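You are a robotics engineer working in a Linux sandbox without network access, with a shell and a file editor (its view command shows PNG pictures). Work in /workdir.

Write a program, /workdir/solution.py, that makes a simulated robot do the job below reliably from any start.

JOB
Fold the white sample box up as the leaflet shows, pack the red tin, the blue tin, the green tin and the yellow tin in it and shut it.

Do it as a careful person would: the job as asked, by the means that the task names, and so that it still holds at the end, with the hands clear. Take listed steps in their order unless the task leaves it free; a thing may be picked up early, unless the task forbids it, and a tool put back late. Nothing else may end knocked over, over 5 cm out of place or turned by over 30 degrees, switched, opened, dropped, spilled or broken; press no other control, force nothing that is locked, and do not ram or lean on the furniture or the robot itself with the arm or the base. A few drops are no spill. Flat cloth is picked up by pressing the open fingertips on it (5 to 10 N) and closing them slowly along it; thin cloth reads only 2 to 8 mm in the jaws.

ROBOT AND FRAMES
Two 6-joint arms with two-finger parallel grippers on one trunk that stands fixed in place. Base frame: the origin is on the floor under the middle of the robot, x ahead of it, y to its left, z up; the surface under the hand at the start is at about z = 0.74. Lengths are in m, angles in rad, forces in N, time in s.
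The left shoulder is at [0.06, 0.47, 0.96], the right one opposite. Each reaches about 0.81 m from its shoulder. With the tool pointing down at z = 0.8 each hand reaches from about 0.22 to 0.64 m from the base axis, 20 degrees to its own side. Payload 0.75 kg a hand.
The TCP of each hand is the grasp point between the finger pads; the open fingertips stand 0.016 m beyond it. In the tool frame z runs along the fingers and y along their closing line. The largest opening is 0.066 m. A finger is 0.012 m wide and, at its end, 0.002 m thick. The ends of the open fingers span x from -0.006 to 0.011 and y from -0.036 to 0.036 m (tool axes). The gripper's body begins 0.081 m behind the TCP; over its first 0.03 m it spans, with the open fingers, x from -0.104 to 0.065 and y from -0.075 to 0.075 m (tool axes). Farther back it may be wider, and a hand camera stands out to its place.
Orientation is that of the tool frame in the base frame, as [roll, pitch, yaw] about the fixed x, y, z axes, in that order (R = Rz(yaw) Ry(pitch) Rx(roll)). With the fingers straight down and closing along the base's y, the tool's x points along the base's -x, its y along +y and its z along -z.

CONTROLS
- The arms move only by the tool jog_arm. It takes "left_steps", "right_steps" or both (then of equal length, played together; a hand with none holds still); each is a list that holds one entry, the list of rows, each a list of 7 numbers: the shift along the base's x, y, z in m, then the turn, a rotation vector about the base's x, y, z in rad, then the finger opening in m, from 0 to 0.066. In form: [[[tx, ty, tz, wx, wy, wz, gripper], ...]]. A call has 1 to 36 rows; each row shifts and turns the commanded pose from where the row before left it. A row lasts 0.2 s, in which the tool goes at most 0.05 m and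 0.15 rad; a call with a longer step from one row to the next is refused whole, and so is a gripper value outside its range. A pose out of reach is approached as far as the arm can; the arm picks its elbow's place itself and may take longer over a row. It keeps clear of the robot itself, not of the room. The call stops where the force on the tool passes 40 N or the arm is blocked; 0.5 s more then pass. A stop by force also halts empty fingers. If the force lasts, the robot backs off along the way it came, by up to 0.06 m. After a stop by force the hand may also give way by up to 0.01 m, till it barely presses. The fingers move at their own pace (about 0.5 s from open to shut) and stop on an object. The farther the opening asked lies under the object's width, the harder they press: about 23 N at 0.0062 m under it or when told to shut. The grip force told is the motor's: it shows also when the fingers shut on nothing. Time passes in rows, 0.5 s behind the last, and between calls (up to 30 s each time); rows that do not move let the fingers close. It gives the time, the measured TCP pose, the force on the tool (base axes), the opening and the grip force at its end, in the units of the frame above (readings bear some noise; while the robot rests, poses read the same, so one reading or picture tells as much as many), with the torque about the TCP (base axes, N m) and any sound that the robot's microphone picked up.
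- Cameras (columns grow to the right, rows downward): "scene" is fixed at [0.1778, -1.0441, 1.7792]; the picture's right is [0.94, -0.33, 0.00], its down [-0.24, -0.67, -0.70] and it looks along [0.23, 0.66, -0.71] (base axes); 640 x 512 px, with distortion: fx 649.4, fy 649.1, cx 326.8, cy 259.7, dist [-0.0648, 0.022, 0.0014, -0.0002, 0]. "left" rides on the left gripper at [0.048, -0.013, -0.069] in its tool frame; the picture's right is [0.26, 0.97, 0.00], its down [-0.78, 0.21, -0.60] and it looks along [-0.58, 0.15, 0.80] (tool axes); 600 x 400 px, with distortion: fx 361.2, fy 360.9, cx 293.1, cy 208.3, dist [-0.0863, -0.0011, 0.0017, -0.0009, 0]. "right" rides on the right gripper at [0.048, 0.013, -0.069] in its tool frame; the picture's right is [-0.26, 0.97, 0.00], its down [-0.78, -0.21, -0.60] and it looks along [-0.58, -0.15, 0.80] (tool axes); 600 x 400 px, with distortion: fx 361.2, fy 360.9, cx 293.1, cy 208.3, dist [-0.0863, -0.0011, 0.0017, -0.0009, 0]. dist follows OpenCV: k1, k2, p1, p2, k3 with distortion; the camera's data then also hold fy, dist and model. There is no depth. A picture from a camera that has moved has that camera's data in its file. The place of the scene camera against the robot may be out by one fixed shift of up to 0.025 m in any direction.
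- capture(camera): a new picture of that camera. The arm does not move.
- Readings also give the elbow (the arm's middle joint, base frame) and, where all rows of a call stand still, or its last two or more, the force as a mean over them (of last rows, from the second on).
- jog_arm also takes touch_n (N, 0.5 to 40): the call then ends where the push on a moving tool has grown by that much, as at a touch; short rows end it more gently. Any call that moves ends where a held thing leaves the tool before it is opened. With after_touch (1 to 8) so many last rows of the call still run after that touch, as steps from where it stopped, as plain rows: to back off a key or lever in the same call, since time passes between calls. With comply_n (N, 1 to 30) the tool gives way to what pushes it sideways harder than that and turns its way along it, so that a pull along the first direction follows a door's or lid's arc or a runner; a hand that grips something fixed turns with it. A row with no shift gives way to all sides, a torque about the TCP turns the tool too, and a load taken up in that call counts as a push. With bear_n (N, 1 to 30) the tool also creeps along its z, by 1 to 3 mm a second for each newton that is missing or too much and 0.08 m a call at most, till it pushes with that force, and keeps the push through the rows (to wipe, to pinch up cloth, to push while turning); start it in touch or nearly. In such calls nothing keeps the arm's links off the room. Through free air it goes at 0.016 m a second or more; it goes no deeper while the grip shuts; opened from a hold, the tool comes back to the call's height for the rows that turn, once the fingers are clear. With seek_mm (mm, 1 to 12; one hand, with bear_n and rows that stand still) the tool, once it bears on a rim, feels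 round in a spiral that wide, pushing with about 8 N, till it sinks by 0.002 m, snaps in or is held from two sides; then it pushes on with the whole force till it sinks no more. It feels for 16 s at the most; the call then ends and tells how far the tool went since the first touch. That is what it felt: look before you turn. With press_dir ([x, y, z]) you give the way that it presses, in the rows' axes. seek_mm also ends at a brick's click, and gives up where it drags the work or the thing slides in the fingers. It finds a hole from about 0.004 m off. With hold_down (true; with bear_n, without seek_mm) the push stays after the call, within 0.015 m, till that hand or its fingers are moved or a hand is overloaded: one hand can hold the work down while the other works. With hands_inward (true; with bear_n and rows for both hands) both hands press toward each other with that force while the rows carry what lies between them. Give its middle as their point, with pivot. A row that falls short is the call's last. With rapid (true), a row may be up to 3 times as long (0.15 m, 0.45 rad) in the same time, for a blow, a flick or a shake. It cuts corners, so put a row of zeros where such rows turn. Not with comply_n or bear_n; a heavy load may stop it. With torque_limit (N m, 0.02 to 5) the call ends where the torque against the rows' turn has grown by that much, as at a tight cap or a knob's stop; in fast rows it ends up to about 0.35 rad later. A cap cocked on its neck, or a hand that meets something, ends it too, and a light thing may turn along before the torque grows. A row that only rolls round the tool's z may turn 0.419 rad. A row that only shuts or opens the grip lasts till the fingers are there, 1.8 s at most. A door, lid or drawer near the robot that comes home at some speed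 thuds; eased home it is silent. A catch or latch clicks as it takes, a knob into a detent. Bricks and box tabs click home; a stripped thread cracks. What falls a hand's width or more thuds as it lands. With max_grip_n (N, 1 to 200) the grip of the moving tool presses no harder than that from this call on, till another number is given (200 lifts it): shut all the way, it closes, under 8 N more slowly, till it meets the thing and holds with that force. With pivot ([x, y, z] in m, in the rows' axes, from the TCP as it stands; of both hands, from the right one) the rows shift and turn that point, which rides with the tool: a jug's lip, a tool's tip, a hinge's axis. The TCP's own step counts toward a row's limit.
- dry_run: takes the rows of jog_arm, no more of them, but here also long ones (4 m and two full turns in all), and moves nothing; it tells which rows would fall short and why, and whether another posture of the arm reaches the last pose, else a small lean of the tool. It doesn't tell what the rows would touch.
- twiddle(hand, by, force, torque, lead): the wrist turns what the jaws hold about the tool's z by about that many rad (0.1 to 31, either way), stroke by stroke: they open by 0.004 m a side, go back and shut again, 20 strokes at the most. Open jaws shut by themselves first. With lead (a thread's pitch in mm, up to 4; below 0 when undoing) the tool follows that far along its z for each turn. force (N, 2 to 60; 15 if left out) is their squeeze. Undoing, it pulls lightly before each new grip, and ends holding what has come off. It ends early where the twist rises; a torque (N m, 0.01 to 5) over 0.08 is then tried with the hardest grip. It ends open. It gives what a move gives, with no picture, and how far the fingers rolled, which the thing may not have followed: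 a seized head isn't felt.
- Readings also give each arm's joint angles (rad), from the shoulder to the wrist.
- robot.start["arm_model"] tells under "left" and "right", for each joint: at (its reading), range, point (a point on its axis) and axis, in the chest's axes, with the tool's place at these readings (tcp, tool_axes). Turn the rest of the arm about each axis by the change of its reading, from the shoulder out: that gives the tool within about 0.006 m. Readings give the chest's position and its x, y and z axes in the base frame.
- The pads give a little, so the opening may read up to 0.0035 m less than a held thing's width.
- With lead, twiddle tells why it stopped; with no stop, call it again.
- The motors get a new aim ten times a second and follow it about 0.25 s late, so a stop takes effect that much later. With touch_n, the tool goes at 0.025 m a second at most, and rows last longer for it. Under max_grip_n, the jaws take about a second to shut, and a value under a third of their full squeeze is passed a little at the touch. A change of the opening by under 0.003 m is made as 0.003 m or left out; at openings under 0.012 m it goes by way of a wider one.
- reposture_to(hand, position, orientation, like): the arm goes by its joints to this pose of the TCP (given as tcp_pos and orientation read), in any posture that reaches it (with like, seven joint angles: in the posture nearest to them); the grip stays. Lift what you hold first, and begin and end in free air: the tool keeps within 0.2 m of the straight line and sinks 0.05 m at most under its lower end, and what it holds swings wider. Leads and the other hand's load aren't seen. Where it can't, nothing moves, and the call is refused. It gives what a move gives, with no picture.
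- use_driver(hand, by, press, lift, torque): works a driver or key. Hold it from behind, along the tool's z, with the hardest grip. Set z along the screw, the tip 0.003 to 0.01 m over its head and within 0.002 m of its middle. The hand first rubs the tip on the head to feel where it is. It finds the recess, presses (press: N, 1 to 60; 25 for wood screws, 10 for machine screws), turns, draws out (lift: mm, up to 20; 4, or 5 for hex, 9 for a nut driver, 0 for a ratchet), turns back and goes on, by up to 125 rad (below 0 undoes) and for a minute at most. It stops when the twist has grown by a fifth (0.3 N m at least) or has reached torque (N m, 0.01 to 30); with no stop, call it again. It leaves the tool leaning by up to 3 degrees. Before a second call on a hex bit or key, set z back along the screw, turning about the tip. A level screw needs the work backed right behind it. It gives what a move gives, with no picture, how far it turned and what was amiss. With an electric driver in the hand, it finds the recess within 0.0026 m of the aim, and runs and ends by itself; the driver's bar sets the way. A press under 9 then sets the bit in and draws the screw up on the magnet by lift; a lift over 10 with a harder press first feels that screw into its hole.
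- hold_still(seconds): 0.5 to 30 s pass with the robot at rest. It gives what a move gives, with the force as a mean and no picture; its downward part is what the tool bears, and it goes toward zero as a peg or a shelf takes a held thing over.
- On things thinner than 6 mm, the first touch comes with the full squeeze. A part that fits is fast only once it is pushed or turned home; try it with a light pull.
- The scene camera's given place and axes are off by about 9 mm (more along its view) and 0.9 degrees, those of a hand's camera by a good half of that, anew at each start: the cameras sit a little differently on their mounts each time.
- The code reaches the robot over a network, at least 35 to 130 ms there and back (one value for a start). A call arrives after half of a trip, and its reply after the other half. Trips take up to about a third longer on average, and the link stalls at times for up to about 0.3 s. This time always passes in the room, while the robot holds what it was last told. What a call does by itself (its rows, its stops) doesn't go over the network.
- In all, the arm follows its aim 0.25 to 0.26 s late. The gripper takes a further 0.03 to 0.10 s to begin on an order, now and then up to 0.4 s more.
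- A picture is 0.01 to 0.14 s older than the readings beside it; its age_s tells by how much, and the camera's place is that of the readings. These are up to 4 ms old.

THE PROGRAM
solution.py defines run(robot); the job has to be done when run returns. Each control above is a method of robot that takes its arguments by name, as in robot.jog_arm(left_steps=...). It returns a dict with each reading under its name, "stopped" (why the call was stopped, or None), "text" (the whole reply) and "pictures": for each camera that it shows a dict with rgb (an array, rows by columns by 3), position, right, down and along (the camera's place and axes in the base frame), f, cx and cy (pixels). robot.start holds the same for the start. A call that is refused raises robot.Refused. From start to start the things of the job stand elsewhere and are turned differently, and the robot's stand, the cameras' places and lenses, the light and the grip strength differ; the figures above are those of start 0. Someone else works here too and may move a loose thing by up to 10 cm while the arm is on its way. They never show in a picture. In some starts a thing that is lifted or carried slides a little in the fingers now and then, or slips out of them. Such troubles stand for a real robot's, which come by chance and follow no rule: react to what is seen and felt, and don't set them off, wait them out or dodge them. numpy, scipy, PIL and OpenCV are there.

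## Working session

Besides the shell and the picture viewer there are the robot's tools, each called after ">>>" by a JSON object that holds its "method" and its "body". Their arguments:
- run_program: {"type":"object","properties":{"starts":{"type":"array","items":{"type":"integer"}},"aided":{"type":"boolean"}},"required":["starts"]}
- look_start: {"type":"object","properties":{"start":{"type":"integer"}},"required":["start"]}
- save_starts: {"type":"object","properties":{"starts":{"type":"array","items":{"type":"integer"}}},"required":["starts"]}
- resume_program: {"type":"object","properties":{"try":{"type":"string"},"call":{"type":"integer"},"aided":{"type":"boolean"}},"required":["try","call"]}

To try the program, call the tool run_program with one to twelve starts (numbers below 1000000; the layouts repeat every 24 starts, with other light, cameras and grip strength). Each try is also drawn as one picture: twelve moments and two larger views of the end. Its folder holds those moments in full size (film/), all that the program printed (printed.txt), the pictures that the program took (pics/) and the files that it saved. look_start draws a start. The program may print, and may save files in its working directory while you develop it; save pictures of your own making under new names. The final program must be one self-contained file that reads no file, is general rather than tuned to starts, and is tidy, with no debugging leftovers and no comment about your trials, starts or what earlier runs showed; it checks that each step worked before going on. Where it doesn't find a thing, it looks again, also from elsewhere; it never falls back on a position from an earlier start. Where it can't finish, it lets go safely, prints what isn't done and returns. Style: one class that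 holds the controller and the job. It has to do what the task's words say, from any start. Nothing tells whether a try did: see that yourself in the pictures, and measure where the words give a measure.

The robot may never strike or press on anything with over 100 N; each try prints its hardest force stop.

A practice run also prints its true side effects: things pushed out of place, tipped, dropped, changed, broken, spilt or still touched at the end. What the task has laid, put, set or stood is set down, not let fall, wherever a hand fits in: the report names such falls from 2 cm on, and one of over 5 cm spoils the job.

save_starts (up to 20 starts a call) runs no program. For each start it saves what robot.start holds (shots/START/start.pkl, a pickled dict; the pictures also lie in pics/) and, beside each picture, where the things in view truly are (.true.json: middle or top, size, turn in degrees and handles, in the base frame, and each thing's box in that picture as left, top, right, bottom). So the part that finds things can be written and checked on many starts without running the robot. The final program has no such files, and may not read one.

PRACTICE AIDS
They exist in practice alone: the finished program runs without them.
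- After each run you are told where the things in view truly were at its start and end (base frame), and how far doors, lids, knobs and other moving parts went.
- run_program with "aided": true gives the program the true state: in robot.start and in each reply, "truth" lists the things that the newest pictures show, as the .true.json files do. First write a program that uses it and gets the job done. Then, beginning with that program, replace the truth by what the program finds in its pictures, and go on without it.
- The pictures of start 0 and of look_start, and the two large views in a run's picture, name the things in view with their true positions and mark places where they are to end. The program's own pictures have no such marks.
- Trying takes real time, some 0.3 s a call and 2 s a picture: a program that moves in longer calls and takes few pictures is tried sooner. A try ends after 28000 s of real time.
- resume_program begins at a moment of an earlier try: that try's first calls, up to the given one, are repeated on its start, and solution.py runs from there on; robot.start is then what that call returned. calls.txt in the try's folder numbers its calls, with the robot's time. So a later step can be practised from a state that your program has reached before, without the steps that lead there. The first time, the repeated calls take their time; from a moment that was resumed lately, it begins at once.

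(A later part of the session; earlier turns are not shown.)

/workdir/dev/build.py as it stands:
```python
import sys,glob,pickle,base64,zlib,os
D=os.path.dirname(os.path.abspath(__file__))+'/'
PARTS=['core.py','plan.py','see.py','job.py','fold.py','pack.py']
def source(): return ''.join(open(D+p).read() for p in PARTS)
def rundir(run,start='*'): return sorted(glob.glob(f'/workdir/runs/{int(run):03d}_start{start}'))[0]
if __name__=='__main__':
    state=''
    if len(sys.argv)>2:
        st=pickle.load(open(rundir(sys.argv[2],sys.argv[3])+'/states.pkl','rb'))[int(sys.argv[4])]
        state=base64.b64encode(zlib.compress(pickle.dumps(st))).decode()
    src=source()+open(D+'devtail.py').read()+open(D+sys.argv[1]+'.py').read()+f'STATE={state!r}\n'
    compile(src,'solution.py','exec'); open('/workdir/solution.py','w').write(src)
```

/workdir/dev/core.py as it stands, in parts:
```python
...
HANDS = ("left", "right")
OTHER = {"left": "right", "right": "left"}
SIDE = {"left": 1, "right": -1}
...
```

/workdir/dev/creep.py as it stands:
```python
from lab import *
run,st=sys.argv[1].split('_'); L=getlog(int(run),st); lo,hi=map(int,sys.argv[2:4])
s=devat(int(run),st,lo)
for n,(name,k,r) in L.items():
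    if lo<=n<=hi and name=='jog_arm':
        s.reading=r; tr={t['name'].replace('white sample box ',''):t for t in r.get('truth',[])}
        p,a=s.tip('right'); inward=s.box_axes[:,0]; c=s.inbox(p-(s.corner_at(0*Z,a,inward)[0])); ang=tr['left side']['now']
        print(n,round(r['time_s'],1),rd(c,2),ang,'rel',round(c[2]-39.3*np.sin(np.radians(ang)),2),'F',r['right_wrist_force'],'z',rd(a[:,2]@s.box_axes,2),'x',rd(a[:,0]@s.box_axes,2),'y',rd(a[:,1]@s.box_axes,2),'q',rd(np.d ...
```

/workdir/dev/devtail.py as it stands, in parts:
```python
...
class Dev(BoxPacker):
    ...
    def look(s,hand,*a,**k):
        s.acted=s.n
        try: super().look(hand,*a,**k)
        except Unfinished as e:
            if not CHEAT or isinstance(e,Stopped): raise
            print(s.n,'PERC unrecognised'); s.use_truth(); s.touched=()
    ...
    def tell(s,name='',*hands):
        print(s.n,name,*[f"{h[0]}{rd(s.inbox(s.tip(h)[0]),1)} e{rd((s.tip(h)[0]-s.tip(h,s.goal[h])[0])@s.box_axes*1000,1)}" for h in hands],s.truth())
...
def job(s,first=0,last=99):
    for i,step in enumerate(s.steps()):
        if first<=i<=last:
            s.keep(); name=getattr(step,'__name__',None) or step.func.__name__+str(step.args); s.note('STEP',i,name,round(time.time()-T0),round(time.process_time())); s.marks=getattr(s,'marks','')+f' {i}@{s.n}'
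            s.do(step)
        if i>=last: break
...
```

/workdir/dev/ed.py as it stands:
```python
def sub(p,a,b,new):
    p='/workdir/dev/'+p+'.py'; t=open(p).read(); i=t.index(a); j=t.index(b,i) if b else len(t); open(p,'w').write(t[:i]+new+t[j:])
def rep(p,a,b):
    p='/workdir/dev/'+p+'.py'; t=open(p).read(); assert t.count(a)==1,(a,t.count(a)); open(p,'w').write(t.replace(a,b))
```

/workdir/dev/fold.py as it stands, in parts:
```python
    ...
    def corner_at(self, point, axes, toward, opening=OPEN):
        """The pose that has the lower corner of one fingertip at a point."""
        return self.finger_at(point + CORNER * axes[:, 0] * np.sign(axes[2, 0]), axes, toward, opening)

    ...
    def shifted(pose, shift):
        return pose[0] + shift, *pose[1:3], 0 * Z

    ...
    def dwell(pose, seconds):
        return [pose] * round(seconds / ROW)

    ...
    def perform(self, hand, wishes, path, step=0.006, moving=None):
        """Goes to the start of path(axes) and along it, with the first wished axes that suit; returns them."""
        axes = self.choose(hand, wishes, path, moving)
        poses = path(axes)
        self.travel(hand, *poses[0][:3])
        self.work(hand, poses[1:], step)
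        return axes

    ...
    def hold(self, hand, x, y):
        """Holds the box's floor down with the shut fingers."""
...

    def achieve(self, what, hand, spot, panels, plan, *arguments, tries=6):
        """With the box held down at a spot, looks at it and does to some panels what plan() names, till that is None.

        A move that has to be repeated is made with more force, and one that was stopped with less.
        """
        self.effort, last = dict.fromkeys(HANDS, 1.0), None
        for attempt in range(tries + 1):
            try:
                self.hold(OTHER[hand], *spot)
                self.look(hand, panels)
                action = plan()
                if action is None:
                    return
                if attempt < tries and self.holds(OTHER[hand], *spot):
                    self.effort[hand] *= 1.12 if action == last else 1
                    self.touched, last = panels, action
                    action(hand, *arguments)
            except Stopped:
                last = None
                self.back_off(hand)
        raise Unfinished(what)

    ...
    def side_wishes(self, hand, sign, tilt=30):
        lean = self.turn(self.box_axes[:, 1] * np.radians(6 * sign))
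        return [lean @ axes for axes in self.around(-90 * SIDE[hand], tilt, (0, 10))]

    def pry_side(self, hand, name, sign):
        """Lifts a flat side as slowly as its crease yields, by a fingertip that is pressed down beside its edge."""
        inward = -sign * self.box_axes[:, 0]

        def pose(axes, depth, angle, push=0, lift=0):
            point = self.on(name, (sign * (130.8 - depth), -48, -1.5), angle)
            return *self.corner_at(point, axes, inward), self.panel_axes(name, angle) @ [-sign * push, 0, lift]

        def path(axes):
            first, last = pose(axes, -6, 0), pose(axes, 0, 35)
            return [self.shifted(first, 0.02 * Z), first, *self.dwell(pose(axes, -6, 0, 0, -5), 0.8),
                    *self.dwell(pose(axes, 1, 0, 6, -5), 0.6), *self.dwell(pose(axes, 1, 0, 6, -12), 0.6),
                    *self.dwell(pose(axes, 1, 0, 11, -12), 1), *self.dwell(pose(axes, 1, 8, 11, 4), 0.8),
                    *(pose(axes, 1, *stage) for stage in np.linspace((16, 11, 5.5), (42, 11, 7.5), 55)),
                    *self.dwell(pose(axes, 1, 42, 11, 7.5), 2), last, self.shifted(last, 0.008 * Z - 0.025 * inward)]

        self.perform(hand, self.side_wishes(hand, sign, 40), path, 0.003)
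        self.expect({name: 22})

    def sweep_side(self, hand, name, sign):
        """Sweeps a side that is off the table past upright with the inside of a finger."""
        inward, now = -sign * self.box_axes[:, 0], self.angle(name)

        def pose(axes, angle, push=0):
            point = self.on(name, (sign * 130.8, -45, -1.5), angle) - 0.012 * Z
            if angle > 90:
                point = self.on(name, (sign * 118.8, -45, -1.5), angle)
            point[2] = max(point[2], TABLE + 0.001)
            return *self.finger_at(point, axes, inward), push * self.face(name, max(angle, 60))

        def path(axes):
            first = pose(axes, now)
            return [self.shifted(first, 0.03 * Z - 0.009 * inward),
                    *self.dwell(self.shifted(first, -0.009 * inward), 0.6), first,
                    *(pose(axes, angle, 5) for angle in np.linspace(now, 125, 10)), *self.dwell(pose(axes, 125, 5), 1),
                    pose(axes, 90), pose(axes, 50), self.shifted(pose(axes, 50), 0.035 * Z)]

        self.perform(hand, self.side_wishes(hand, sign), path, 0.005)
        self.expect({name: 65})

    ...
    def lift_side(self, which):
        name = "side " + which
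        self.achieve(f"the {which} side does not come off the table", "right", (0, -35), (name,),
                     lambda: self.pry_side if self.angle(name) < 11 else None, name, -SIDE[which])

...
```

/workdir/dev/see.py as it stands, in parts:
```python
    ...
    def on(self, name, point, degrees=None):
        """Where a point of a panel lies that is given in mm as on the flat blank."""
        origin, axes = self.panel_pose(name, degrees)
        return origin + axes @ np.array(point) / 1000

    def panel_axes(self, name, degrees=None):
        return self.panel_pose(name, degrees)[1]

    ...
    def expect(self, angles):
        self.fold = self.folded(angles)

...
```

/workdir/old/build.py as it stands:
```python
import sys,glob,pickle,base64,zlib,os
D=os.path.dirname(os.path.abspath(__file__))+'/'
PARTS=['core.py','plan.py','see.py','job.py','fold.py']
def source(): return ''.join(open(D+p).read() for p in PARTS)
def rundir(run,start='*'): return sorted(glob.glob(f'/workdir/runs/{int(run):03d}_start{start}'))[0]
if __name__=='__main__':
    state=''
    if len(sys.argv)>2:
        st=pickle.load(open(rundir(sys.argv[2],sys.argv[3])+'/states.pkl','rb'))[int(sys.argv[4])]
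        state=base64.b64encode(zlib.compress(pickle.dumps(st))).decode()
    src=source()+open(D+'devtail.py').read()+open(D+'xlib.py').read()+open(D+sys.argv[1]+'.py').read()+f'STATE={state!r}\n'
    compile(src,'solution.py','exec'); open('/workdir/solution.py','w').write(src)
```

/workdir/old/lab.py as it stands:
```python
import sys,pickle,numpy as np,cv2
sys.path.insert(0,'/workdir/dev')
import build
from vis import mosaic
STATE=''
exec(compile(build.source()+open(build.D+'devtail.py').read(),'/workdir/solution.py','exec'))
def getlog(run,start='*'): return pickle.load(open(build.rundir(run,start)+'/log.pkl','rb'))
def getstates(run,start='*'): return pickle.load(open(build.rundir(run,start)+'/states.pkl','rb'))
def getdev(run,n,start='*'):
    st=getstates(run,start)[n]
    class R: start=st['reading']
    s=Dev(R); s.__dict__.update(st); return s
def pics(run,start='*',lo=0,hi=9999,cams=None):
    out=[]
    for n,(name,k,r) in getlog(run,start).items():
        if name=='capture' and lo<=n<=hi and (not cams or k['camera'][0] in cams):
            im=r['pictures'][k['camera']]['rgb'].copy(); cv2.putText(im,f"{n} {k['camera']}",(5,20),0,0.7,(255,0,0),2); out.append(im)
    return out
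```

>>> {"method": "resume_program", "body": {"try": "058_start52", "call": 119, "aided": true}}

```text
start 52: the program ran to its end; ended at 477 s after 103 calls; force stops 0; side effects: sample box is still touched; picture: runs/068_start52/film.png
truly, at the start (base frame, m): white sample box middle [0.351, 0.042, 0.741], turned -1.0 degrees; red tin middle [0.317, -0.244, 0.754], turned -99.0 degrees; white sample box inside top [0.351, 0.044, 0.743], turned -1.0 degrees; blue tin middle [0.395, -0.24, 0.754], turned -90.0 degrees; green tin middle [0.473, -0.236, 0.754], turned -81.0 degrees; yellow tin middle [0.551, -0.231, 0.754], turned -72.0 degrees; green cloth middle [0.46, -0.414, 0.758], its own corners [[0.438, -0.306, 0.741], [0.443, -0.423, 0.745], [0.451, -0.579, 0.741], [0.55, -0.345, 0.741]], 38% lying open; tin carrier middle [0.434, -0.238, 0.743], turned -87.0 degrees; white sample box left side middle [0.24, 0.044, 0.741], turned to 0.0 degrees (shut 90.0, open 0.0); white sample box inner wall middle [0.348, -0.104, 0.741], turned to -0.0 degrees (shut 90.0, open 0.0); white sample box left front ear middle [0.238, -0.058, 0.741], turned to 0.0 degrees (shut 90.0, open 0.0); white sample box front wall middle [0.349, -0.059, 0.741], turned to -0.0 degrees (shut 90.0, open 0.0); white sample box left back ear middle [0.242, 0.145, 0.741], turned to 0.0 degrees (shut 90.0, open 0.0); white sample box wall top middle [0.348, -0.082, 0.741], turned to -0.0 degrees (shut 90.0, open 0.0); white sample box back wall middle [0.353, 0.144, 0.741], turned to -0.0 degrees (shut 90.0, open 0.0); white sample box right front ear middle [0.46, -0.062, 0.741], turned to -0.0 degrees (shut 90.0, open 0.0)
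truly, at the end (base frame, m): white sample box middle [0.394, 0.004, 0.741], turned -2.0 degrees; red tin middle [0.317, -0.244, 0.754], turned -99.0 degrees; white sample box inside top [0.394, 0.006, 0.743], turned -2.0 degrees; blue tin middle [0.395, -0.24, 0.754], turned -90.0 degrees; green tin middle [0.473, -0.236, 0.754], turned -81.0 degrees; yellow tin middle [0.551, -0.231, 0.754], turned -72.0 degrees; white sample box left front ear middle [0.28, -0.095, 0.742], turned to 0.0 degrees (shut 90.0, open 0.0); white sample box left side middle [0.283, 0.007, 0.742], turned to 2.2 degrees (shut 90.0, open 0.0); white sample box front wall middle [0.391, -0.097, 0.742], turned to 0.1 degrees (shut 90.0, open 0.0); white sample box wall top middle [0.39, -0.12, 0.742], turned to -0.0 degrees (shut 90.0, open 0.0); white sample box right side middle [0.501, 0.001, 0.753], turned to 35.7 degrees (shut 90.0, open 0.0); white sample box inner wall middle [0.39, -0.142, 0.742], turned to 0.0 degrees (shut 90.0, open 0.0); white sample box right front ear middle [0.498, -0.101, 0.753], turned to 0.0 degrees (shut 90.0, open 0.0); white sample box back wall middle [0.397, 0.105, 0.742], turned to 0.0 degrees (shut 90.0, open 0.0); white sample box left back ear middle [0.286, 0.108, 0.742], turned to 0.0 degrees (shut 90.0, open 0.0); tin carrier middle [0.434, -0.238, 0.743], turned -87.0 degrees
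truly, parts that move: white sample box left side turns from 90 (shut) to 0 (open) degrees: 0 at the start, 0 to 17.7 on the way, 2.2 at the end; white sample box inner wall turns from 90 (shut) to 0 (open) degrees: -0 at the start, -0 to -0 on the way, 0 at the end; white sample box left front ear turns from 90 (shut) to 0 (open) degrees: 0 at the start, 0 to 0 on the way, 0 at the end; white sample box front wall turns from 90 (shut) to 0 (open) degrees: -0 at the start, -0 to 0.1 on the way, 0.1 at the end; white sample box left back ear turns from 90 (shut) to 0 (open) degrees: 0 at the start, 0 to 0 on the way, 0 at the end; white sample box wall top turns from 90 (shut) to 0 (open) degrees: -0 at the start, -0 to -0 on the way, -0 at the end; white sample box back wall turns from 90 (shut) to 0 (open) degrees: -0 at the start, -0 to -0 on the way, 0 at the end; white sample box right front ear turns from 90 (shut) to 0 (open) degrees: -0 at the start, -0 to -0 on the way, 0 at the end
0 6 50 0 7 0 [-130.1, -49.2, -0.5] 0/-0 0/-0 3/-0 6/-0 7/0 9/0 9/0
0 6 50 0 7 -2 [-129.9, -48.5, -0.6] 0/-0 1/-0 3/-0 4/-0 7/-0 9/-0 10/-0 11/0 12/-0
0 6 55 0 5 0 [-130.1, -48.7, -0.7] 2/-1 4/-1 6/-1 7/-1
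6 60 0 no room -0.003
0 6 50 0 5 0 [-130.1, -48.1, -0.4] 1/-0 3/-0 4/-0 0/1
9 55 0 no room -0.009
0 4 55 0 5 0 [-129.7, -48.9, -0.8] 2/-0 4/-1 4/-1 4/-0
0 6 55 0 7 0 [-129.8, -48.6, -0.7] 2/-0 3/-0 5/-0 8/-0 11/-1 12/-1 13/-1
0 6 55 0 9 0 [-129.9, -49.1, -0.7] 1/-0 4/-0 5/-0 7/-0 10/-0 11/-1 12/-1
0 6 55 0 11 0 [-129.8, -50.3, -0.5] 0/-0 2/-0 3/-0 6/-0 8/-0 8/-0 9/-0 11/-0 13/-0 13/-0
0 6 50 0 11 0 [-129.3, -50.0, -0.6] 0/0 0/-0 2/0 5/0 8/0 9/0 10/0 10/0 11/0 12/0 13/0 15/0 16/0 17/-0 18/-0
 0@0 1@32 2@34 3@93 4@117
222  box [394, 4, 741] y-2 t0 sL=2 sR=36
== end @222 t=477
```

```bash
cd /workdir && python3 - <<'E'
import sys; sys.path.insert(0,'dev')
from ed import *
sub('fold','    def pry_side(','    def sweep_side','''    def pry_side(self, hand, name, sign):
        """Lifts a flat side by the grip of a fingertip's corner on its edge, as slowly as its crease yields."""
        inward = -sign * self.box_axes[:, 0]
        self.effort[hand] = min(self.effort[hand], 1)

        def pose(axes, depth, angle, push=0, lift=0):
            point = self.on(name, (sign * (130.8 - depth), -48, -1.5), angle)
            return (*self.corner_at(point, axes, inward),
                    self.panel_axes(name, angle) @ [-sign * push, -0.1 * push, lift])

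        def path(axes):
            first, last = pose(axes, -6, 0), pose(axes, 0, 35)
            return [self.shifted(first, 0.02 * Z), *self.dwell(first, 0.6), pose(axes, -4, 0, 0, -3),
                    *self.dwell(pose(axes, 1, 0, 11, -4), 1.2),
                    *(pose(axes, 1, angle, 11, np.interp(angle, [0, 11, 30, 44], [0, 5.5, 5.5, 7.5]))
                      for angle in np.linspace(0, 44, 90)),
                    *self.dwell(pose(axes, 1, 44, 11, 7.5), 2), last, self.shifted(last, 0.008 * Z - 0.025 * inward)]

        self.perform(hand, self.side_wishes(hand, sign, 40), path, 0.003)
        self.expect({name: 22})

''')
rep('fold','def achieve(self, what, hand, spot, panels, plan, *arguments, tries=6):','def achieve(self, what, hand, spot, panels, plan, *arguments, tries=6, effort=1.0):')
rep('fold','self.effort, last = dict.fromkeys(HANDS, 1.0), None','self.effort, last = {hand: effort, OTHER[hand]: 1.0}, None')
rep('fold','''lambda: self.pry_side if self.angle(name) < 11 else None, name, -SIDE[which])''','''lambda: self.pry_side if self.angle(name) < 11 else None, name, -SIDE[which],
                     tries=8, effort=1.0 if which == "left" else 0.75)''')
E
cat > dev/xb.py <<'E'
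def exp(s):
    global MAXSTOP; MAXSTOP=8
    job(s,4,4)
E
python3 dev/build.py xb 58 52 119
```

```text
(no output)
```

>>> {"method": "resume_program", "body": {"try": "058_start52", "call": 119, "aided": true}}

```text
start 52: the program ran to its end; ended at 1173 s after 156 calls; force stops 0; side effects: sample box is still touched; picture: runs/069_start52/film.png
truly, at the start (base frame, m): white sample box middle [0.351, 0.042, 0.741], turned -1.0 degrees; red tin middle [0.317, -0.244, 0.754], turned -99.0 degrees; white sample box inside top [0.351, 0.044, 0.743], turned -1.0 degrees; blue tin middle [0.395, -0.24, 0.754], turned -90.0 degrees; green tin middle [0.473, -0.236, 0.754], turned -81.0 degrees; yellow tin middle [0.551, -0.231, 0.754], turned -72.0 degrees; green cloth middle [0.46, -0.414, 0.758], its own corners [[0.438, -0.306, 0.741], [0.443, -0.423, 0.745], [0.451, -0.579, 0.741], [0.55, -0.345, 0.741]], 38% lying open; tin carrier middle [0.434, -0.238, 0.743], turned -87.0 degrees; white sample box left side middle [0.24, 0.044, 0.741], turned to 0.0 degrees (shut 90.0, open 0.0); white sample box inner wall middle [0.348, -0.104, 0.741], turned to -0.0 degrees (shut 90.0, open 0.0); white sample box left front ear middle [0.238, -0.058, 0.741], turned to 0.0 degrees (shut 90.0, open 0.0); white sample box front wall middle [0.349, -0.059, 0.741], turned to -0.0 degrees (shut 90.0, open 0.0); white sample box left back ear middle [0.242, 0.145, 0.741], turned to 0.0 degrees (shut 90.0, open 0.0); white sample box wall top middle [0.348, -0.082, 0.741], turned to -0.0 degrees (shut 90.0, open 0.0); white sample box back wall middle [0.353, 0.144, 0.741], turned to -0.0 degrees (shut 90.0, open 0.0); white sample box right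 front ear middle [0.46, -0.062, 0.741], turned to -0.0 degrees (shut 90.0, open 0.0)
truly, at the end (base frame, m): white sample box middle [0.392, -0.004, 0.741], turned 4.0 degrees; red tin middle [0.317, -0.244, 0.754], turned -99.0 degrees; white sample box inside top [0.392, -0.002, 0.743], turned 4.0 degrees; blue tin middle [0.395, -0.24, 0.754], turned -90.0 degrees; green tin middle [0.473, -0.236, 0.754], turned -81.0 degrees; yellow tin middle [0.551, -0.231, 0.754], turned -72.0 degrees; white sample box front wall middle [0.4, -0.105, 0.742], turned to 0.1 degrees (shut 90.0, open 0.0); white sample box wall top middle [0.401, -0.128, 0.742], turned to -0.0 degrees (shut 90.0, open 0.0); white sample box left side middle [0.282, -0.012, 0.742], turned to 0.0 degrees (shut 90.0, open 0.0); white sample box right side middle [0.5, 0.004, 0.753], turned to 35.4 degrees (shut 90.0, open 0.0); white sample box inner wall middle [0.403, -0.15, 0.742], turned to 0.0 degrees (shut 90.0, open 0.0); white sample box back wall middle [0.385, 0.097, 0.742], turned to 0.0 degrees (shut 90.0, open 0.0); white sample box left front ear middle [0.289, -0.114, 0.742], turned to 0.1 degrees (shut 90.0, open 0.0); white sample box right front ear middle [0.507, -0.099, 0.753], turned to -0.0 degrees (shut 90.0, open 0.0); white sample box left back ear middle [0.275, 0.088, 0.742], turned to 0.1 degrees (shut 90.0, open 0.0); white sample box right back ear middle [0.492, 0.104, 0.753], turned to 0.0 degrees (shut 90.0, open 0.0)
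truly, parts that move: white sample box left side turns from 90 (shut) to 0 (open) degrees: 0 at the start, 0 to 7.1 on the way, 0 at the end; white sample box inner wall turns from 90 (shut) to 0 (open) degrees: -0 at the start, -0 to -0 on the way, 0 at the end; white sample box left front ear turns from 90 (shut) to 0 (open) degrees: 0 at the start, 0 to 0.1 on the way, 0.1 at the end; white sample box front wall turns from 90 (shut) to 0 (open) degrees: -0 at the start, -0 to 0.1 on the way, 0.1 at the end; white sample box left back ear turns from 90 (shut) to 0 (open) degrees: 0 at the start, 0 to 0.1 on the way, 0.1 at the end; white sample box wall top turns from 90 (shut) to 0 (open) degrees: -0 at the start, -0 to -0 on the way, -0 at the end; white sample box back wall turns from 90 (shut) to 0 (open) degrees: -0 at the start, -0 to -0 on the way, 0 at the end; white sample box right front ear turns from 90 (shut) to 0 (open) degrees: -0 at the start, -0 to -0 on the way, -0 at the end
193 LETGO the left side does not come off the table []
 the left side does not come off the table

During handling of the above exception, another exception occurred:

Traceback (most recent call last): 2006, in run 2011, in exp 2002, in job 1871, in do 1332, in lift_side 1260, in achieve
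<run_path>.Unfinished: the left side does not come off the table

 0@0 1@32 2@34 3@93 4@117 4@119
275  box [392, -4, 741] y4 t0 sR=35
== end @275 t=1173
```

```bash
cd /workdir && grep "pry_side" runs/069_start52/notes.txt | cut -c1-150; grep -n "STEP 12" -A42 runs/058_start70/notes.txt | grep -v "snap\|refit\|<travel" | cut -c1-230;  grep -n "STEP 12" -A52 runs/058_start51/notes.txt | grep -v "snap\|refit\|<travel" | cut -c1-230
```

```text
123: l[7, -34, 5] e[4, -3, 3] g0 F20 r[-97, -47, 11] e[20, -2, -27] g66 F18 box [395, 4, 741] y-2 t0 sL=6 sR=36 <pry_side
124: l[6, -34, 5] e[3, -3, 3] g0 F21 r[-74, -52, 27] e[43, -7, -11] g66 F9 box [395, 4, 741] y-1 t0 sR=36 <pry_side
125: l[4, -34, 5] e[1, -3, 3] g0 F25 r[-67, -56, 31] e[51, -11, -7] g66 F9 box [393, 4, 741] y-1 t0 sR=36 <pry_side
126: l[4, -34, 5] e[1, -3, 3] g0 F23 r[-118, -46, 36] e[-1, -1, -2] g66 F15 box [393, 4, 741] y-1 t0 sR=36 <pry_side
132: l[6, -35, 5] e[1, -4, 3] g0 F21 r[-96, -48, 10] e[21, -3, -28] g66 F16 box [393, 3, 741] y-1 t0 sL=5 sR=36 <pry_side
133: l[6, -35, 5] e[1, -4, 3] g0 F23 r[-73, -52, 25] e[44, -8, -13] g66 F9 box [393, 3, 741] y-1 t0 sR=36 <pry_side
134: l[5, -35, 5] e[0, -4, 3] g0 F24 r[-66, -55, 32] e[51, -10, -5] g66 F6 box [392, 3, 741] y-1 t0 sR=36 <pry_side
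135: l[5, -35, 5] e[0, -4, 3] g0 F24 r[-117, -45, 36] e[0, -1, -2] g66 F16 box [392, 3, 741] y-1 t0 sR=36 <pry_side
141: l[5, -35, 5] e[0, -4, 3] g0 F23 r[-96, -48, 10] e[21, -4, -28] g66 F17 box [392, 2, 741] y0 t0 sL=6 sR=36 <pry_side
142: l[5, -35, 5] e[0, -4, 3] g0 F23 r[-73, -53, 25] e[44, -9, -12] g66 F8 box [392, 2, 741] y0 t0 sR=36 <pry_side
143: l[4, -35, 5] e[-1, -4, 3] g0 F22 r[-66, -55, 32] e[51, -11, -6] g66 F8 box [391, 2, 741] y0 t0 sR=36 <pry_side
144: l[5, -35, 5] e[-1, -4, 3] g0 F22 r[-118, -46, 35] e[-1, -1, -2] g66 F16 box [391, 2, 741] y0 t0 sR=36 <pry_side
150: l[6, -34, 5] e[0, -4, 3] g0 F22 r[-95, -47, 11] e[22, -2, -27] g66 F16 box [392, 3, 741] y0 t0 sL=7 sR=36 <pry_side
151: l[6, -34, 5] e[0, -4, 3] g0 F23 r[-72, -53, 27] e[45, -8, -11] g66 F8 box [392, 2, 741] y0 t0 sR=36 <pry_side
152: l[4, -34, 5] e[-2, -4, 3] g0 F22 r[-67, -56, 31] e[51, -11, -6] g66 F8 box [391, 2, 741] y0 t0 sR=36 <pry_side
153: l[4, -35, 5] e[-2, -4, 3] g0 F23 r[-117, -45, 35] e[0, -1, -3] g66 F16 box [391, 2, 741] y0 t0 sR=36 <pry_side
159: l[4, -34, 5] e[-2, -4, 3] g0 F22 r[-96, -47, 11] e[21, -2, -27] g66 F17 box [391, 2, 741] y0 t0 sL=7 sR=36 <pry_side
160: l[4, -34, 5] e[-2, -5, 3] g0 F23 r[-73, -53, 27] e[44, -8, -11] g66 F9 box [392, 2, 741] y1 t0 sR=36 <pry_side
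161: l[4, -34, 5] e[-2, -5, 3] g0 F23 r[-66, -55, 33] e[51, -10, -5] g66 F8 box [392, 1, 741] y1 t0 sR=36 <pry_side
162: l[4, -34, 5] e[-2, -5, 2] g0 F27 r[-118, -46, 37] e[0, -1, -1] g66 F17 box [392, 1, 741] y1 t0 sR=36 <pry_side
168: l[3, -34, 5] e[-2, -5, 3] g0 F23 r[-96, -47, 10] e[21, -3, -27] g66 F18 box [392, 1, 741] y1 t0 sL=6 sR=36 <pry_side
169: l[3, -34, 5] e[-2, -5, 3] g0 F23 r[-73, -53, 26] e[44, -8, -12] g66 F10 box [392, 1, 741] y1 t0 sR=36 <pry_side
170: l[2, -34, 5] e[-3, -5, 3] g0 F24 r[-66, -55, 32] e[51, -10, -5] g66 F7 box [392, 1, 742] y1 t0 sR=36 <pry_side
171: l[2, -34, 5] e[-3, -5, 2] g0 F25 r[-118, -45, 36] e[-1, 0, -2] g66 F16 box [391, 1, 741] y1 t0 sR=36 <pry_side
177: l[3, -34, 5] e[-2, -6, 3] g0 F23 r[-95, -47, 11] e[22, -2, -27] g66 F19 box [393, 1, 741] y1 t0 sL=7 sR=36 <pry_side
178: l[1, -34, 5] e[-3, -5, 3] g0 F22 r[-74, -53, 27] e[44, -8, -11] g66 F8 box [392, 1, 741] y1 t0 sR=36 <pry_side
179: l[1, -34, 5] e[-4, -5, 3] g0 F23 r[-66, -57, 32] e[51, -12, -6] g66 F8 box [392, 1, 741] y1 t0 sR=36 <pry_side
180: l[1, -34, 5] e[-3, -5, 3] g0 F24 r[-118, -45, 36] e[-1, 0, -1] g66 F14 box [392, 1, 741] y1 t0 sR=36 <pry_side
186: l[1, -34, 5] e[-3, -6, 3] g0 F23 r[-95, -47, 10] e[22, -2, -27] g66 F17 box [393, 0, 741] y2 t0 sL=6 sR=36 <pry_side
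187: l[1, -34, 5] e[-3, -6, 3] g0 F23 r[-72, -53, 26] e[45, -9, -12] g66 F8 box [393, 0, 741] y2 t0 sR=36 <pry_side
188: l[0, -34, 5] e[-4, -5, 3] g0 F24 r[-65, -56, 33] e[52, -12, -5] g66 F9 box [392, 1, 741] y2 t0 sR=36 <pry_side
189: l[1, -34, 5] e[-4, -5, 3] g0 F25 r[-118, -45, 36] e[-1, 0, -2] g66 F14 box [392, 1, 741] y2 t0 sR=36 <pry_side
205: l[-1, -34, 5] e[0, -2, 3] g0 F25 r[-96, -46, 10] e[21, -1, -27] g66 F17 box [394, -1, 741] y2 t0 sL=6 sR=36 <pry_side
206: l[-1, -35, 5] e[0, -3, 3] g0 F25 r[-73, -54, 26] e[44, -9, -11] g66 F9 box [394, -1, 741] y2 t0 sR=36 <pry_side
207: l[-1, -35, 5] e[0, -3, 3] g0 F26 r[-66, -56, 33] e[51, -11, -5] g66 F9 box [394, -2, 741] y2 t0 sR=36 <pry_side
208: l[-1, -35, 5] e[0, -3, 3] g0 F26 r[-118, -45, 36] e[-1, -1, -2] g66 F15 box [394, -2, 741] y2 t0 sR=36 <pry_side
214: l[-1, -34, 5] e[0, -4, 3] g0 F24 r[-96, -48, 9] e[21, -3, -28] g66 F17 box [394, -2, 741] y3 t0 sL=5 sR=36 <pry_side
215: l[-1, -34, 5] e[0, -4, 3] g0 F24 r[-72, -52, 28] e[45, -8, -10] g66 F9 box [394, -3, 741] y3 t0 sR=36 <pry_side
216: l[-1, -34, 5] e[-1, -4, 3] g0 F23 r[-66, -57, 33] e[51, -12, -4] g66 F8 box [394, -3, 741] y3 t0 sR=36 <pry_side
217: l[-1, -34, 5] e[0, -4, 3] g0 F25 r[-118, -46, 37] e[-1, -1, -1] g66 F16 box [394, -3, 741] y3 t0 sR=36 <pry_side
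223: l[-1, -33, 5] e[0, -4, 3] g0 F22 r[-96, -48, 9] e[21, -4, -28] g66 F15 box [394, -3, 741] y3 t0 sL=4 sR=36 <pry_side
224: l[-1, -34, 5] e[0, -4, 3] g0 F24 r[-73, -53, 27] e[44, -8, -11] g66 F8 box [394, -3, 741] y3 t0 sR=36 <pry_side
225: l[-3, -34, 4] e[-2, -5, 3] g0 F25 r[-66, -56, 32] e[51, -11, -5] g66 F9 box [392, -3, 741] y3 t0 sR=36 <pry_side
226: l[-3, -34, 4] e[-2, -5, 2] g0 F26 r[-117, -46, 36] e[0, -1, -2] g66 F16 box [392, -3, 741] y3 t0 sR=36 <pry_side
232: l[-1, -34, 5] e[-2, -5, 3] g0 F22 r[-96, -47, 10] e[21, -2, -27] g66 F18 box [393, -4, 741] y3 t0 sL=6 sR=36 <pry_side
233: l[-1, -34, 5] e[-2, -5, 3] g0 F23 r[-73, -52, 28] e[44, -8, -9] g66 F10 box [393, -4, 741] y3 t0 sR=36 <pry_side
234: l[-2, -33, 5] e[-3, -5, 3] g0 F23 r[-65, -56, 33] e[52, -11, -4] g66 F9 box [392, -4, 741] y3 t0 sR=36 <pry_side
235: l[-2, -33, 5] e[-3, -5, 3] g0 F24 r[-117, -45, 36] e[0, 0, -1] g66 F15 box [392, -4, 741] y3 t0 sR=36 <pry_side
241: l[-1, -33, 4] e[-2, -5, 3] g0 F24 r[-95, -47, 11] e[22, -2, -26] g66 F17 box [393, -3, 741] y3 t0 sL=7 sR=36 <pry_side
242: l[-1, -33, 5] e[-2, -5, 3] g0 F23 r[-72, -54, 28] e[46, -9, -10] g66 F10 box [393, -3, 741] y3 t0 sR=36 <pry_side
243: l[-2, -33, 5] e[-3, -4, 3] g0 F26 r[-66, -55, 34] e[52, -11, -4] g66 F9 box [392, -3, 741] y3 t0 sR=36 <pry_side
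244: l[-2, -33, 5] e[-3, -4, 3] g0 F25 r[-117, -45, 36] e[0, 0, -2] g66 F15 box [392, -3, 741] y3 t0 sR=36 <pry_side
250: l[-2, -33, 5] e[-3, -5, 3] g0 F22 r[-95, -47, 11] e[22, -2, -27] g66 F18 box [393, -3, 741] y3 t0 sL=6 sR=36 <pry_side
251: l[-2, -33, 4] e[-3, -5, 3] g0 F23 r[-72, -52, 28] e[45, -8, -10] g66 F10 box [393, -4, 741] y3 t0 sR=35 <pry_side
252: l[-3, -33, 5] e[-4, -5, 3] g0 F25 r[-65, -55, 33] e[52, -11, -4] g66 F8 box [392, -4, 741] y3 t0 sR=35 <pry_side
253: l[-3, -33, 5] e[-3, -5, 3] g0 F25 r[-116, -45, 36] e[1, -1, -1] g66 F14 box [392, -4, 741] y3 t0 sR=35 <pry_side
259: l[-2, -33, 5] e[-3, -5, 3] g0 F24 r[-95, -48, 10] e[22, -3, -27] g66 F16 box [393, -4, 741] y4 t0 sL=5 sR=35 <pry_side
260: l[-2, -34, 5] e[-3, -5, 3] g0 F23 r[-73, -52, 26] e[44, -8, -11] g66 F9 box [393, -4, 741] y4 t0 sR=35 <pry_side
261: l[-3, -33, 5] e[-4, -5, 3] g0 F23 r[-66, -56, 33] e[52, -11, -5] g66 F9 box [393, -4, 741] y4 t0 sR=35 <pry_side
262: l[-3, -33, 4] e[-3, -5, 3] g0 F22 r[-116, -45, 35] e[1, 0, -3] g66 F15 box [392, -4, 741] y4 t0 sR=35 <pry_side
268: l[-2, -33, 5] e[-3, -4, 3] g0 F22 r[-95, -47, 10] e[22, -2, -27] g66 F16 box [393, -3, 741] y4 t0 sL=5 sR=35 <pry_side
269: l[-3, -33, 5] e[-3, -4, 3] g0 F26 r[-73, -54, 27] e[44, -9, -11] g66 F9 box [393, -3, 741] y4 t0 sR=35 <pry_side
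270: l[-4, -33, 5] e[-4, -5, 3] g0 F23 r[-66, -56, 33] e[51, -11, -4] g66 F8 box [392, -4, 741] y4 t0 sR=35 <pry_side
271: l[-3, -33, 5] e[-4, -5, 3] g0 F23 r[-116, -45, 36] e[1, -1, -2] g66 F14 box [392, -4, 741] y4 t0 sR=35 <pry_side
397:306: STEP 12 fold_back 1958 111
399-308: l[-5, 53, 69] e[-1, 1, -3] g0 F9 box [394, -11, 742] y-1 t0 sL=90 feL=90 front=89 beL=84 rim=80 inner=99 sR=90 feR?=90 flap?=1 beR=85 <lift_off
405-313: r[0, 14, 5] e[0, 2, 3] g0 F16 box [394, -10, 741] y-1 t0 sL=90 feL=90 front=89 beL=84 rim=80 inner=99 sR=90 feR=90 flap?=1 beR=85 <hold
406-314: r[1, 14, 4] e[1, 2, 2] g0 F26 box [395, -10, 741] y-1 t0 sL=90 feL=90 front=89 beL=84 rim=80 inner=99 sR=90 feR=90 flap?=1 beR=85 <hold
411-318: l[0, 273, 27] e[0, 5, -4] g66 F15 r[1, 14, 4] e[1, 2, 2] g0 F25 box [395, -9, 741] y-1 t0 sL=90 feL?=90 front=89 beL=84 rim=80 back=1 inner=99 sR=90 feR?=90 flap=1 lid=3 beR=85 <pry_lid
412-319: l[0, 105, 180] e[0, 0, -2] g66 F22 r[1, 14, 4] e[1, 3, 2] g0 F24 box [395, -9, 741] y-1 t0 sL=90 feL?=90 front=89 beL=87 rim=80 back=59 inner=99 sR=90 feR?=90 flap=2 lid=18 beR=87 <pry_lid
413-320: l[0, 104, 180] e[0, 0, -2] g66 F19 r[1, 14, 4] e[1, 3, 2] g0 F25 box [395, -9, 741] y-1 t0 sL=90 feL?=90 front=89 beL=87 rim=80 back=59 inner=99 sR=90 feR?=90 flap=2 lid=18 beR=87 <pry_lid
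414-321: l[1, 125, 205] e[1, 0, -3] g66 F23 r[1, 14, 4] e[1, 3, 3] g0 F25 box [395, -9, 741] y-1 t0 sL=90 feL?=90 front=89 beL=87 rim=80 back=58 inner=99 sR=90 feR=90 flap=2 lid?=18 beR=87 <pry_lid
425-328: r[-4, 11, 69] e[-3, 0, -3] g0 F8 box [396, -8, 742] y-1 t0 sL=90 feL=90 front=89 beL=85 rim=80 back=19 inner=99 sR=90 feR=90 flap?=2 lid?=18 beR=85 <lift_off
435-335: r[0, 14, 5] e[0, 2, 3] g0 F16 box [396, -8, 742] y-1 t0 sL=90 feL=90 front=89 beL=85 rim=80 back=19 inner=99 sR=90 feR=90 flap?=1 lid?=4 beR=85 <hold
436-336: r[0, 14, 5] e[0, 2, 3] g0 F23 box [395, -8, 741] y-1 t0 sL=90 feL=90 front=89 beL=85 rim=80 back=19 inner=99 sR=90 feR=90 flap?=1 lid?=4 beR=85 <hold
358:272: STEP 12 fold_back 1071 96
360-274: l[-6, 53, 71] e[0, 2, -2] g0 F9 box [408, -5, 741] y-1 t0 sL=90 beL=84 feL=90 front=89 rim=80 inner=98 beR=84 feR?=90 sR=90 <lift_off
366-279: r[0, 13, 4] e[0, 1, 2] g0 F15 box [408, -5, 741] y-1 t0 sL=90 beL=84 feL=90 front=89 rim=80 inner=98 beR=84 feR=90 sR=90 <hold
367-280: r[1, 14, 4] e[1, 2, 2] g0 F25 box [408, -5, 741] y-1 t0 sL=90 beL=84 feL=90 front=89 rim=80 inner=98 beR=84 feR=90 sR=90 <hold
372-284: l[-1, 272, 26] e[-1, 4, -4] g66 F15 r[1, 15, 3] e[1, 2, 2] g0 F29 box [408, -5, 741] y-1 t0 sL=90 beL=84 back=2 feL?=90 front=89 lid=3 rim=80 inner=98 beR=84 feR?=90 sR=90 <pry_lid
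373-285: l[-1, 104, 186] e[-1, -1, 5] g66 F18 r[1, 14, 3] e[2, 1, 2] g0 F23 box [409, -6, 741] y-1 t0 sL=90 beL=84 feL?=90 front=89 lid?=3 rim=80 inner=98 flap=2 beR=84 feR=90 sR=90 <pry_lid
374-286: l[-1, 103, 187] e[-1, -1, 5] g66 F16 r[1, 14, 3] e[2, 1, 2] g0 F23 box [409, -6, 741] y-1 t0 sL=90 beL=84 feL?=90 front=89 lid?=3 rim=80 inner=98 flap=2 beR=84 feR=90 sR=90 <pry_lid
375-287: l[1, 124, 206] e[1, 0, -2] g66 F21 r[1, 14, 3] e[2, 1, 2] g0 F25 box [409, -6, 741] y-1 t0 sL=90 beL=84 feL=90 front=89 lid?=3 rim=80 inner=98 flap?=2 beR=84 feR=90 sR=90 <pry_lid
384-293: l[-2, 86, 179] e[-2, 0, 1] g2 F33 r[1, 15, 4] e[2, 2, 2] g0 F22 box [409, -5, 741] y-1 t0 sL=90 beL=88 back=63 feL?=90 front=89 lid=32 rim=80 inner=98 beR=88 feR?=90 sR=90 <pull_lid
385-294: l[-2, 85, 179] e[-2, -1, 1] g2 F27 r[1, 15, 4] e[2, 2, 2] g0 F22 box [409, -5, 741] y-1 t0 sL=90 beL=88 back=64 feL?=90 front=89 lid=32 rim=80 inner=98 beR=88 feR?=90 sR=90 <pull_lid
386-295: l[-1, 207, 197] e[-1, 0, -4] g50 F9 r[1, 15, 4] e[2, 2, 2] g0 F23 box [409, -5, 741] y-1 t0 sL=90 beL=85 back=22 feL?=90 front=89 lid?=32 rim=80 inner=98 beR=84 feR=90 sR=90 <pull_lid
395-301: l[-1, 103, 23] e[-1, 16, -7] g0 F11 r[1, 16, 3] e[2, 2, 2] g0 F23 box [409, -5, 741] y-1 t0 sL=90 beL=87 back=60 feL?=90 front=89 lid=43 rim=80 inner=98 beR=87 feR=90 sR=90 <push_back
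396-302: l[1, 87, 31] e[1, 1, 1] g0 F17 r[1, 16, 3] e[2, 2, 2] g0 F26 box [409, -5, 741] y-1 t0 sL=90 beL=90 back=91 feL?=90 front=89 lid=5 rim=80 inner=98 beR=90 feR=90 sR=90 <push_back
397-303: l[-1, 259, 87] e[-1, -1, -3] g0 F16 r[1, 16, 3] e[2, 2, 2] g0 F27 box [409, -5, 741] y-1 t0 sL=90 beL=86 back=45 feL=90 front=89 lid?=5 rim=80 inner=98 beR=86 feR=90 sR=90 <push_back
405-307: STEP 13 fold_wing('right',) 1278 112
410-311: l[76, 141, 148] e[2, 3, -1] g2 F24 r[1, 15, 4] e[2, 3, 2] g0 F23 box [409, -4, 741] y-1 t0 sL=90 beL?=86 back=39 feL?=90 front=89 lid=32 rim=80 inner=98 flap=-6 beR=85 feR?=90 sR=90 wR=129 <twist
```

```bash
cd /workdir && python3 - <<'E'
import sys; sys.path.insert(0,'dev')
from ed import *
sub('fold','    def pry_side(','    def sweep_side','''    def pry_side(self, hand, name, sign):
        """Eases a flat side's edge off the table with a fingertip, then takes it lower and lifts it slowly."""
        inward = -sign * self.box_axes[:, 0]
        self.effort[hand] = min(self.effort[hand], 1.15)

        def pose(axes, depth, angle, push=0, lift=0):
            point = self.on(name, (sign * (130.8 - depth), -48, -1.5), angle)
            return *self.corner_at(point, axes, inward), self.panel_axes(name, angle) @ [-sign * push, 0, lift]

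        def stages(axes, first, last, count):
            return [pose(axes, *stage) for stage in np.linspace(first, last, count)]

        def path(axes):
            first, last = pose(axes, -6, 0), pose(axes, 0, 35)
            take = [*self.dwell(first, 0.6), *self.dwell(pose(axes, -5, 0, 0, -4), 0.6),
                    *self.dwell(pose(axes, 1, 0, 11, -3), 1.2)]
            return [self.shifted(first, 0.02 * Z), *take, *self.dwell(pose(axes, 1, 6, 9, 3), 1),
                    *stages(axes, (1, 6, 7, 1), (-5, 5, 0, 0), 8), *take, *self.dwell(pose(axes, 1, 8, 11, 4), 0.8),
                    *stages(axes, (1, 16, 11, 5.5), (1, 42, 11, 7.5), 55), *self.dwell(pose(axes, 1, 42, 11, 7.5), 2),
                    last, self.shifted(last, 0.008 * Z - 0.025 * inward)]

        self.perform(hand, self.side_wishes(hand, sign, 40), path, 0.003)
        self.expect({name: 22})

''')
E
cat > dev/xb.py <<'E'
def exp(s):
    global CHEAT,MAXSTOP,SPLIT; MAXSTOP=8
    hand,name,sign='right','side left',-1
    s.expect({name:0}); s.hold('left',0,-35); s.look(hand,(name,))
    SPLIT=6
    s.pry_side(hand,name,sign); s.tell()
E
python3 dev/build.py xb 58 52 119
```

```text
(no output)
```

>>> {"method": "resume_program", "body": {"try": "058_start52", "call": 119, "aided": true}}

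```text
start 52: the program ran to its end; ended at 369 s after 21 calls; force stops 0; side effects: sample box is still touched; picture: runs/070_start52/film.png
truly, at the start (base frame, m): white sample box middle [0.351, 0.042, 0.741], turned -1.0 degrees; red tin middle [0.317, -0.244, 0.754], turned -99.0 degrees; white sample box inside top [0.351, 0.044, 0.743], turned -1.0 degrees; blue tin middle [0.395, -0.24, 0.754], turned -90.0 degrees; green tin middle [0.473, -0.236, 0.754], turned -81.0 degrees; yellow tin middle [0.551, -0.231, 0.754], turned -72.0 degrees; green cloth middle [0.46, -0.414, 0.758], its own corners [[0.438, -0.306, 0.741], [0.443, -0.423, 0.745], [0.451, -0.579, 0.741], [0.55, -0.345, 0.741]], 38% lying open; tin carrier middle [0.434, -0.238, 0.743], turned -87.0 degrees; white sample box left side middle [0.24, 0.044, 0.741], turned to 0.0 degrees (shut 90.0, open 0.0); white sample box inner wall middle [0.348, -0.104, 0.741], turned to -0.0 degrees (shut 90.0, open 0.0); white sample box left front ear middle [0.238, -0.058, 0.741], turned to 0.0 degrees (shut 90.0, open 0.0); white sample box front wall middle [0.349, -0.059, 0.741], turned to -0.0 degrees (shut 90.0, open 0.0); white sample box left back ear middle [0.242, 0.145, 0.741], turned to 0.0 degrees (shut 90.0, open 0.0); white sample box wall top middle [0.348, -0.082, 0.741], turned to -0.0 degrees (shut 90.0, open 0.0); white sample box back wall middle [0.353, 0.144, 0.741], turned to -0.0 degrees (shut 90.0, open 0.0); white sample box right front ear middle [0.46, -0.062, 0.741], turned to -0.0 degrees (shut 90.0, open 0.0)
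truly, at the end (base frame, m): white sample box middle [0.395, 0.004, 0.741], turned -1.0 degrees; red tin middle [0.317, -0.244, 0.754], turned -99.0 degrees; white sample box inside top [0.395, 0.005, 0.743], turned -1.0 degrees; blue tin middle [0.395, -0.24, 0.754], turned -90.0 degrees; green tin middle [0.473, -0.236, 0.754], turned -81.0 degrees; yellow tin middle [0.551, -0.231, 0.754], turned -72.0 degrees; white sample box left front ear middle [0.283, -0.097, 0.746], turned to 0.0 degrees (shut 90.0, open 0.0); white sample box left side middle [0.284, 0.005, 0.746], turned to 13.3 degrees (shut 90.0, open 0.0); white sample box front wall middle [0.393, -0.098, 0.742], turned to 0.1 degrees (shut 90.0, open 0.0); white sample box wall top middle [0.393, -0.121, 0.742], turned to -0.0 degrees (shut 90.0, open 0.0); white sample box right side middle [0.502, 0.002, 0.753], turned to 35.7 degrees (shut 90.0, open 0.0); white sample box inner wall middle [0.392, -0.143, 0.742], turned to 0.0 degrees (shut 90.0, open 0.0); white sample box right front ear middle [0.5, -0.101, 0.753], turned to 0.0 degrees (shut 90.0, open 0.0); white sample box back wall middle [0.397, 0.105, 0.741], turned to 0.0 degrees (shut 90.0, open 0.0); white sample box left back ear middle [0.286, 0.106, 0.746], turned to 0.0 degrees (shut 90.0, open 0.0); tin carrier middle [0.434, -0.238, 0.743], turned -87.0 degrees
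truly, parts that move: white sample box left side turns from 90 (shut) to 0 (open) degrees: 0 at the start, 0 to 31.5 on the way, 13.3 at the end; white sample box inner wall turns from 90 (shut) to 0 (open) degrees: -0 at the start, -0 to -0 on the way, 0 at the end; white sample box left front ear turns from 90 (shut) to 0 (open) degrees: 0 at the start, 0 to 0 on the way, 0 at the end; white sample box front wall turns from 90 (shut) to 0 (open) degrees: -0 at the start, -0 to 0.1 on the way, 0.1 at the end; white sample box left back ear turns from 90 (shut) to 0 (open) degrees: 0 at the start, 0 to 0 on the way, 0 at the end; white sample box wall top turns from 90 (shut) to 0 (open) degrees: -0 at the start, -0 to -0 on the way, -0 at the end; white sample box back wall turns from 90 (shut) to 0 (open) degrees: -0 at the start, -0 to -0 on the way, 0 at the end; white sample box right front ear turns from 90 (shut) to 0 (open) degrees: -0 at the start, -0 to -0 on the way, 0 at the end
140  box [395, 4, 741] y-1 t0 sL=13 sR=36
 0@0 1@32 2@34 3@93 4@117
140  box [395, 4, 741] y-1 t0 sL=13 sR=36
== end @140 t=369
```

```bash
cd /workdir/dev && python3 creep.py 70_52 122 145 | cut -c1-70
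```

```text
122 331.8 [-138.98, -46.58, 21.69] 0.0 rel 21.69 F [-5.9, -6.5, 8.0] z
123 334.8 [-138.06, -47.21, -0.23] 0.0 rel -0.23 F [-6.1, -5.5, 9.3] z
124 337.0 [-129.22, -49.79, -0.26] -0.0 rel -0.26 F [-16.8, -7.0, 9.5]
125 339.0 [-129.46, -50.58, 1.51] 2.3 rel -0.07 F [-3.4, 5.3, -10.8] z
126 340.9 [-134.31, -49.11, 3.32] 1.4 rel 2.36 F [5.5, 7.8, -8.8] z [0
127 342.9 [-138.32, -49.49, -0.1] 1.4 rel -1.06 F [-7.1, -8.6, 11.2] z
128 344.9 [-129.03, -50.39, -0.13] 1.1 rel -0.88 F [-17.2, -10.2, 10.9
129 347.1 [-128.42, -50.65, 6.83] 11.6 rel -1.07 F [-4.8, 9.4, -16.0] 
130 348.9 [-128.2, -51.04, 8.4] 13.6 rel -0.84 F [-6.0, 7.7, -15.2] z 
131 350.8 [-127.81, -51.71, 9.18] 14.8 rel -0.86 F [-4.0, 9.7, -16.1] 
132 352.6 [-127.62, -51.89, 9.68] 15.7 rel -0.96 F [-5.5, 9.5, -15.9] 
133 354.4 [-127.25, -52.0, 11.96] 19.3 rel -1.03 F [-6.9, 8.9, -15.2] 
134 356.2 [-126.85, -51.92, 12.96] 20.7 rel -0.93 F [-8.2, 9.1, -13.4]
135 358.1 [-125.34, -52.53, 15.63] 25.0 rel -0.98 F [-15.6, -3.1, -8.5
136 359.9 [-125.24, -52.61, 16.3] 26.2 rel -1.05 F [-14.8, -3.4, -10.0
137 361.7 [-124.68, -52.48, 17.21] 27.7 rel -1.06 F [-16.5, -3.2, -7.2
138 363.5 [-123.99, -52.65, 18.81] 30.5 rel -1.14 F [-18.1, -3.8, -5.6
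139 365.4 [-123.4, -52.44, 19.49] 31.5 rel -1.04 F [-17.1, -3.7, -5.6]
140 369.2 [-150.04, -49.23, 28.81] 13.3 rel 19.77 F [8.0, 7.2, -11.7] 
```

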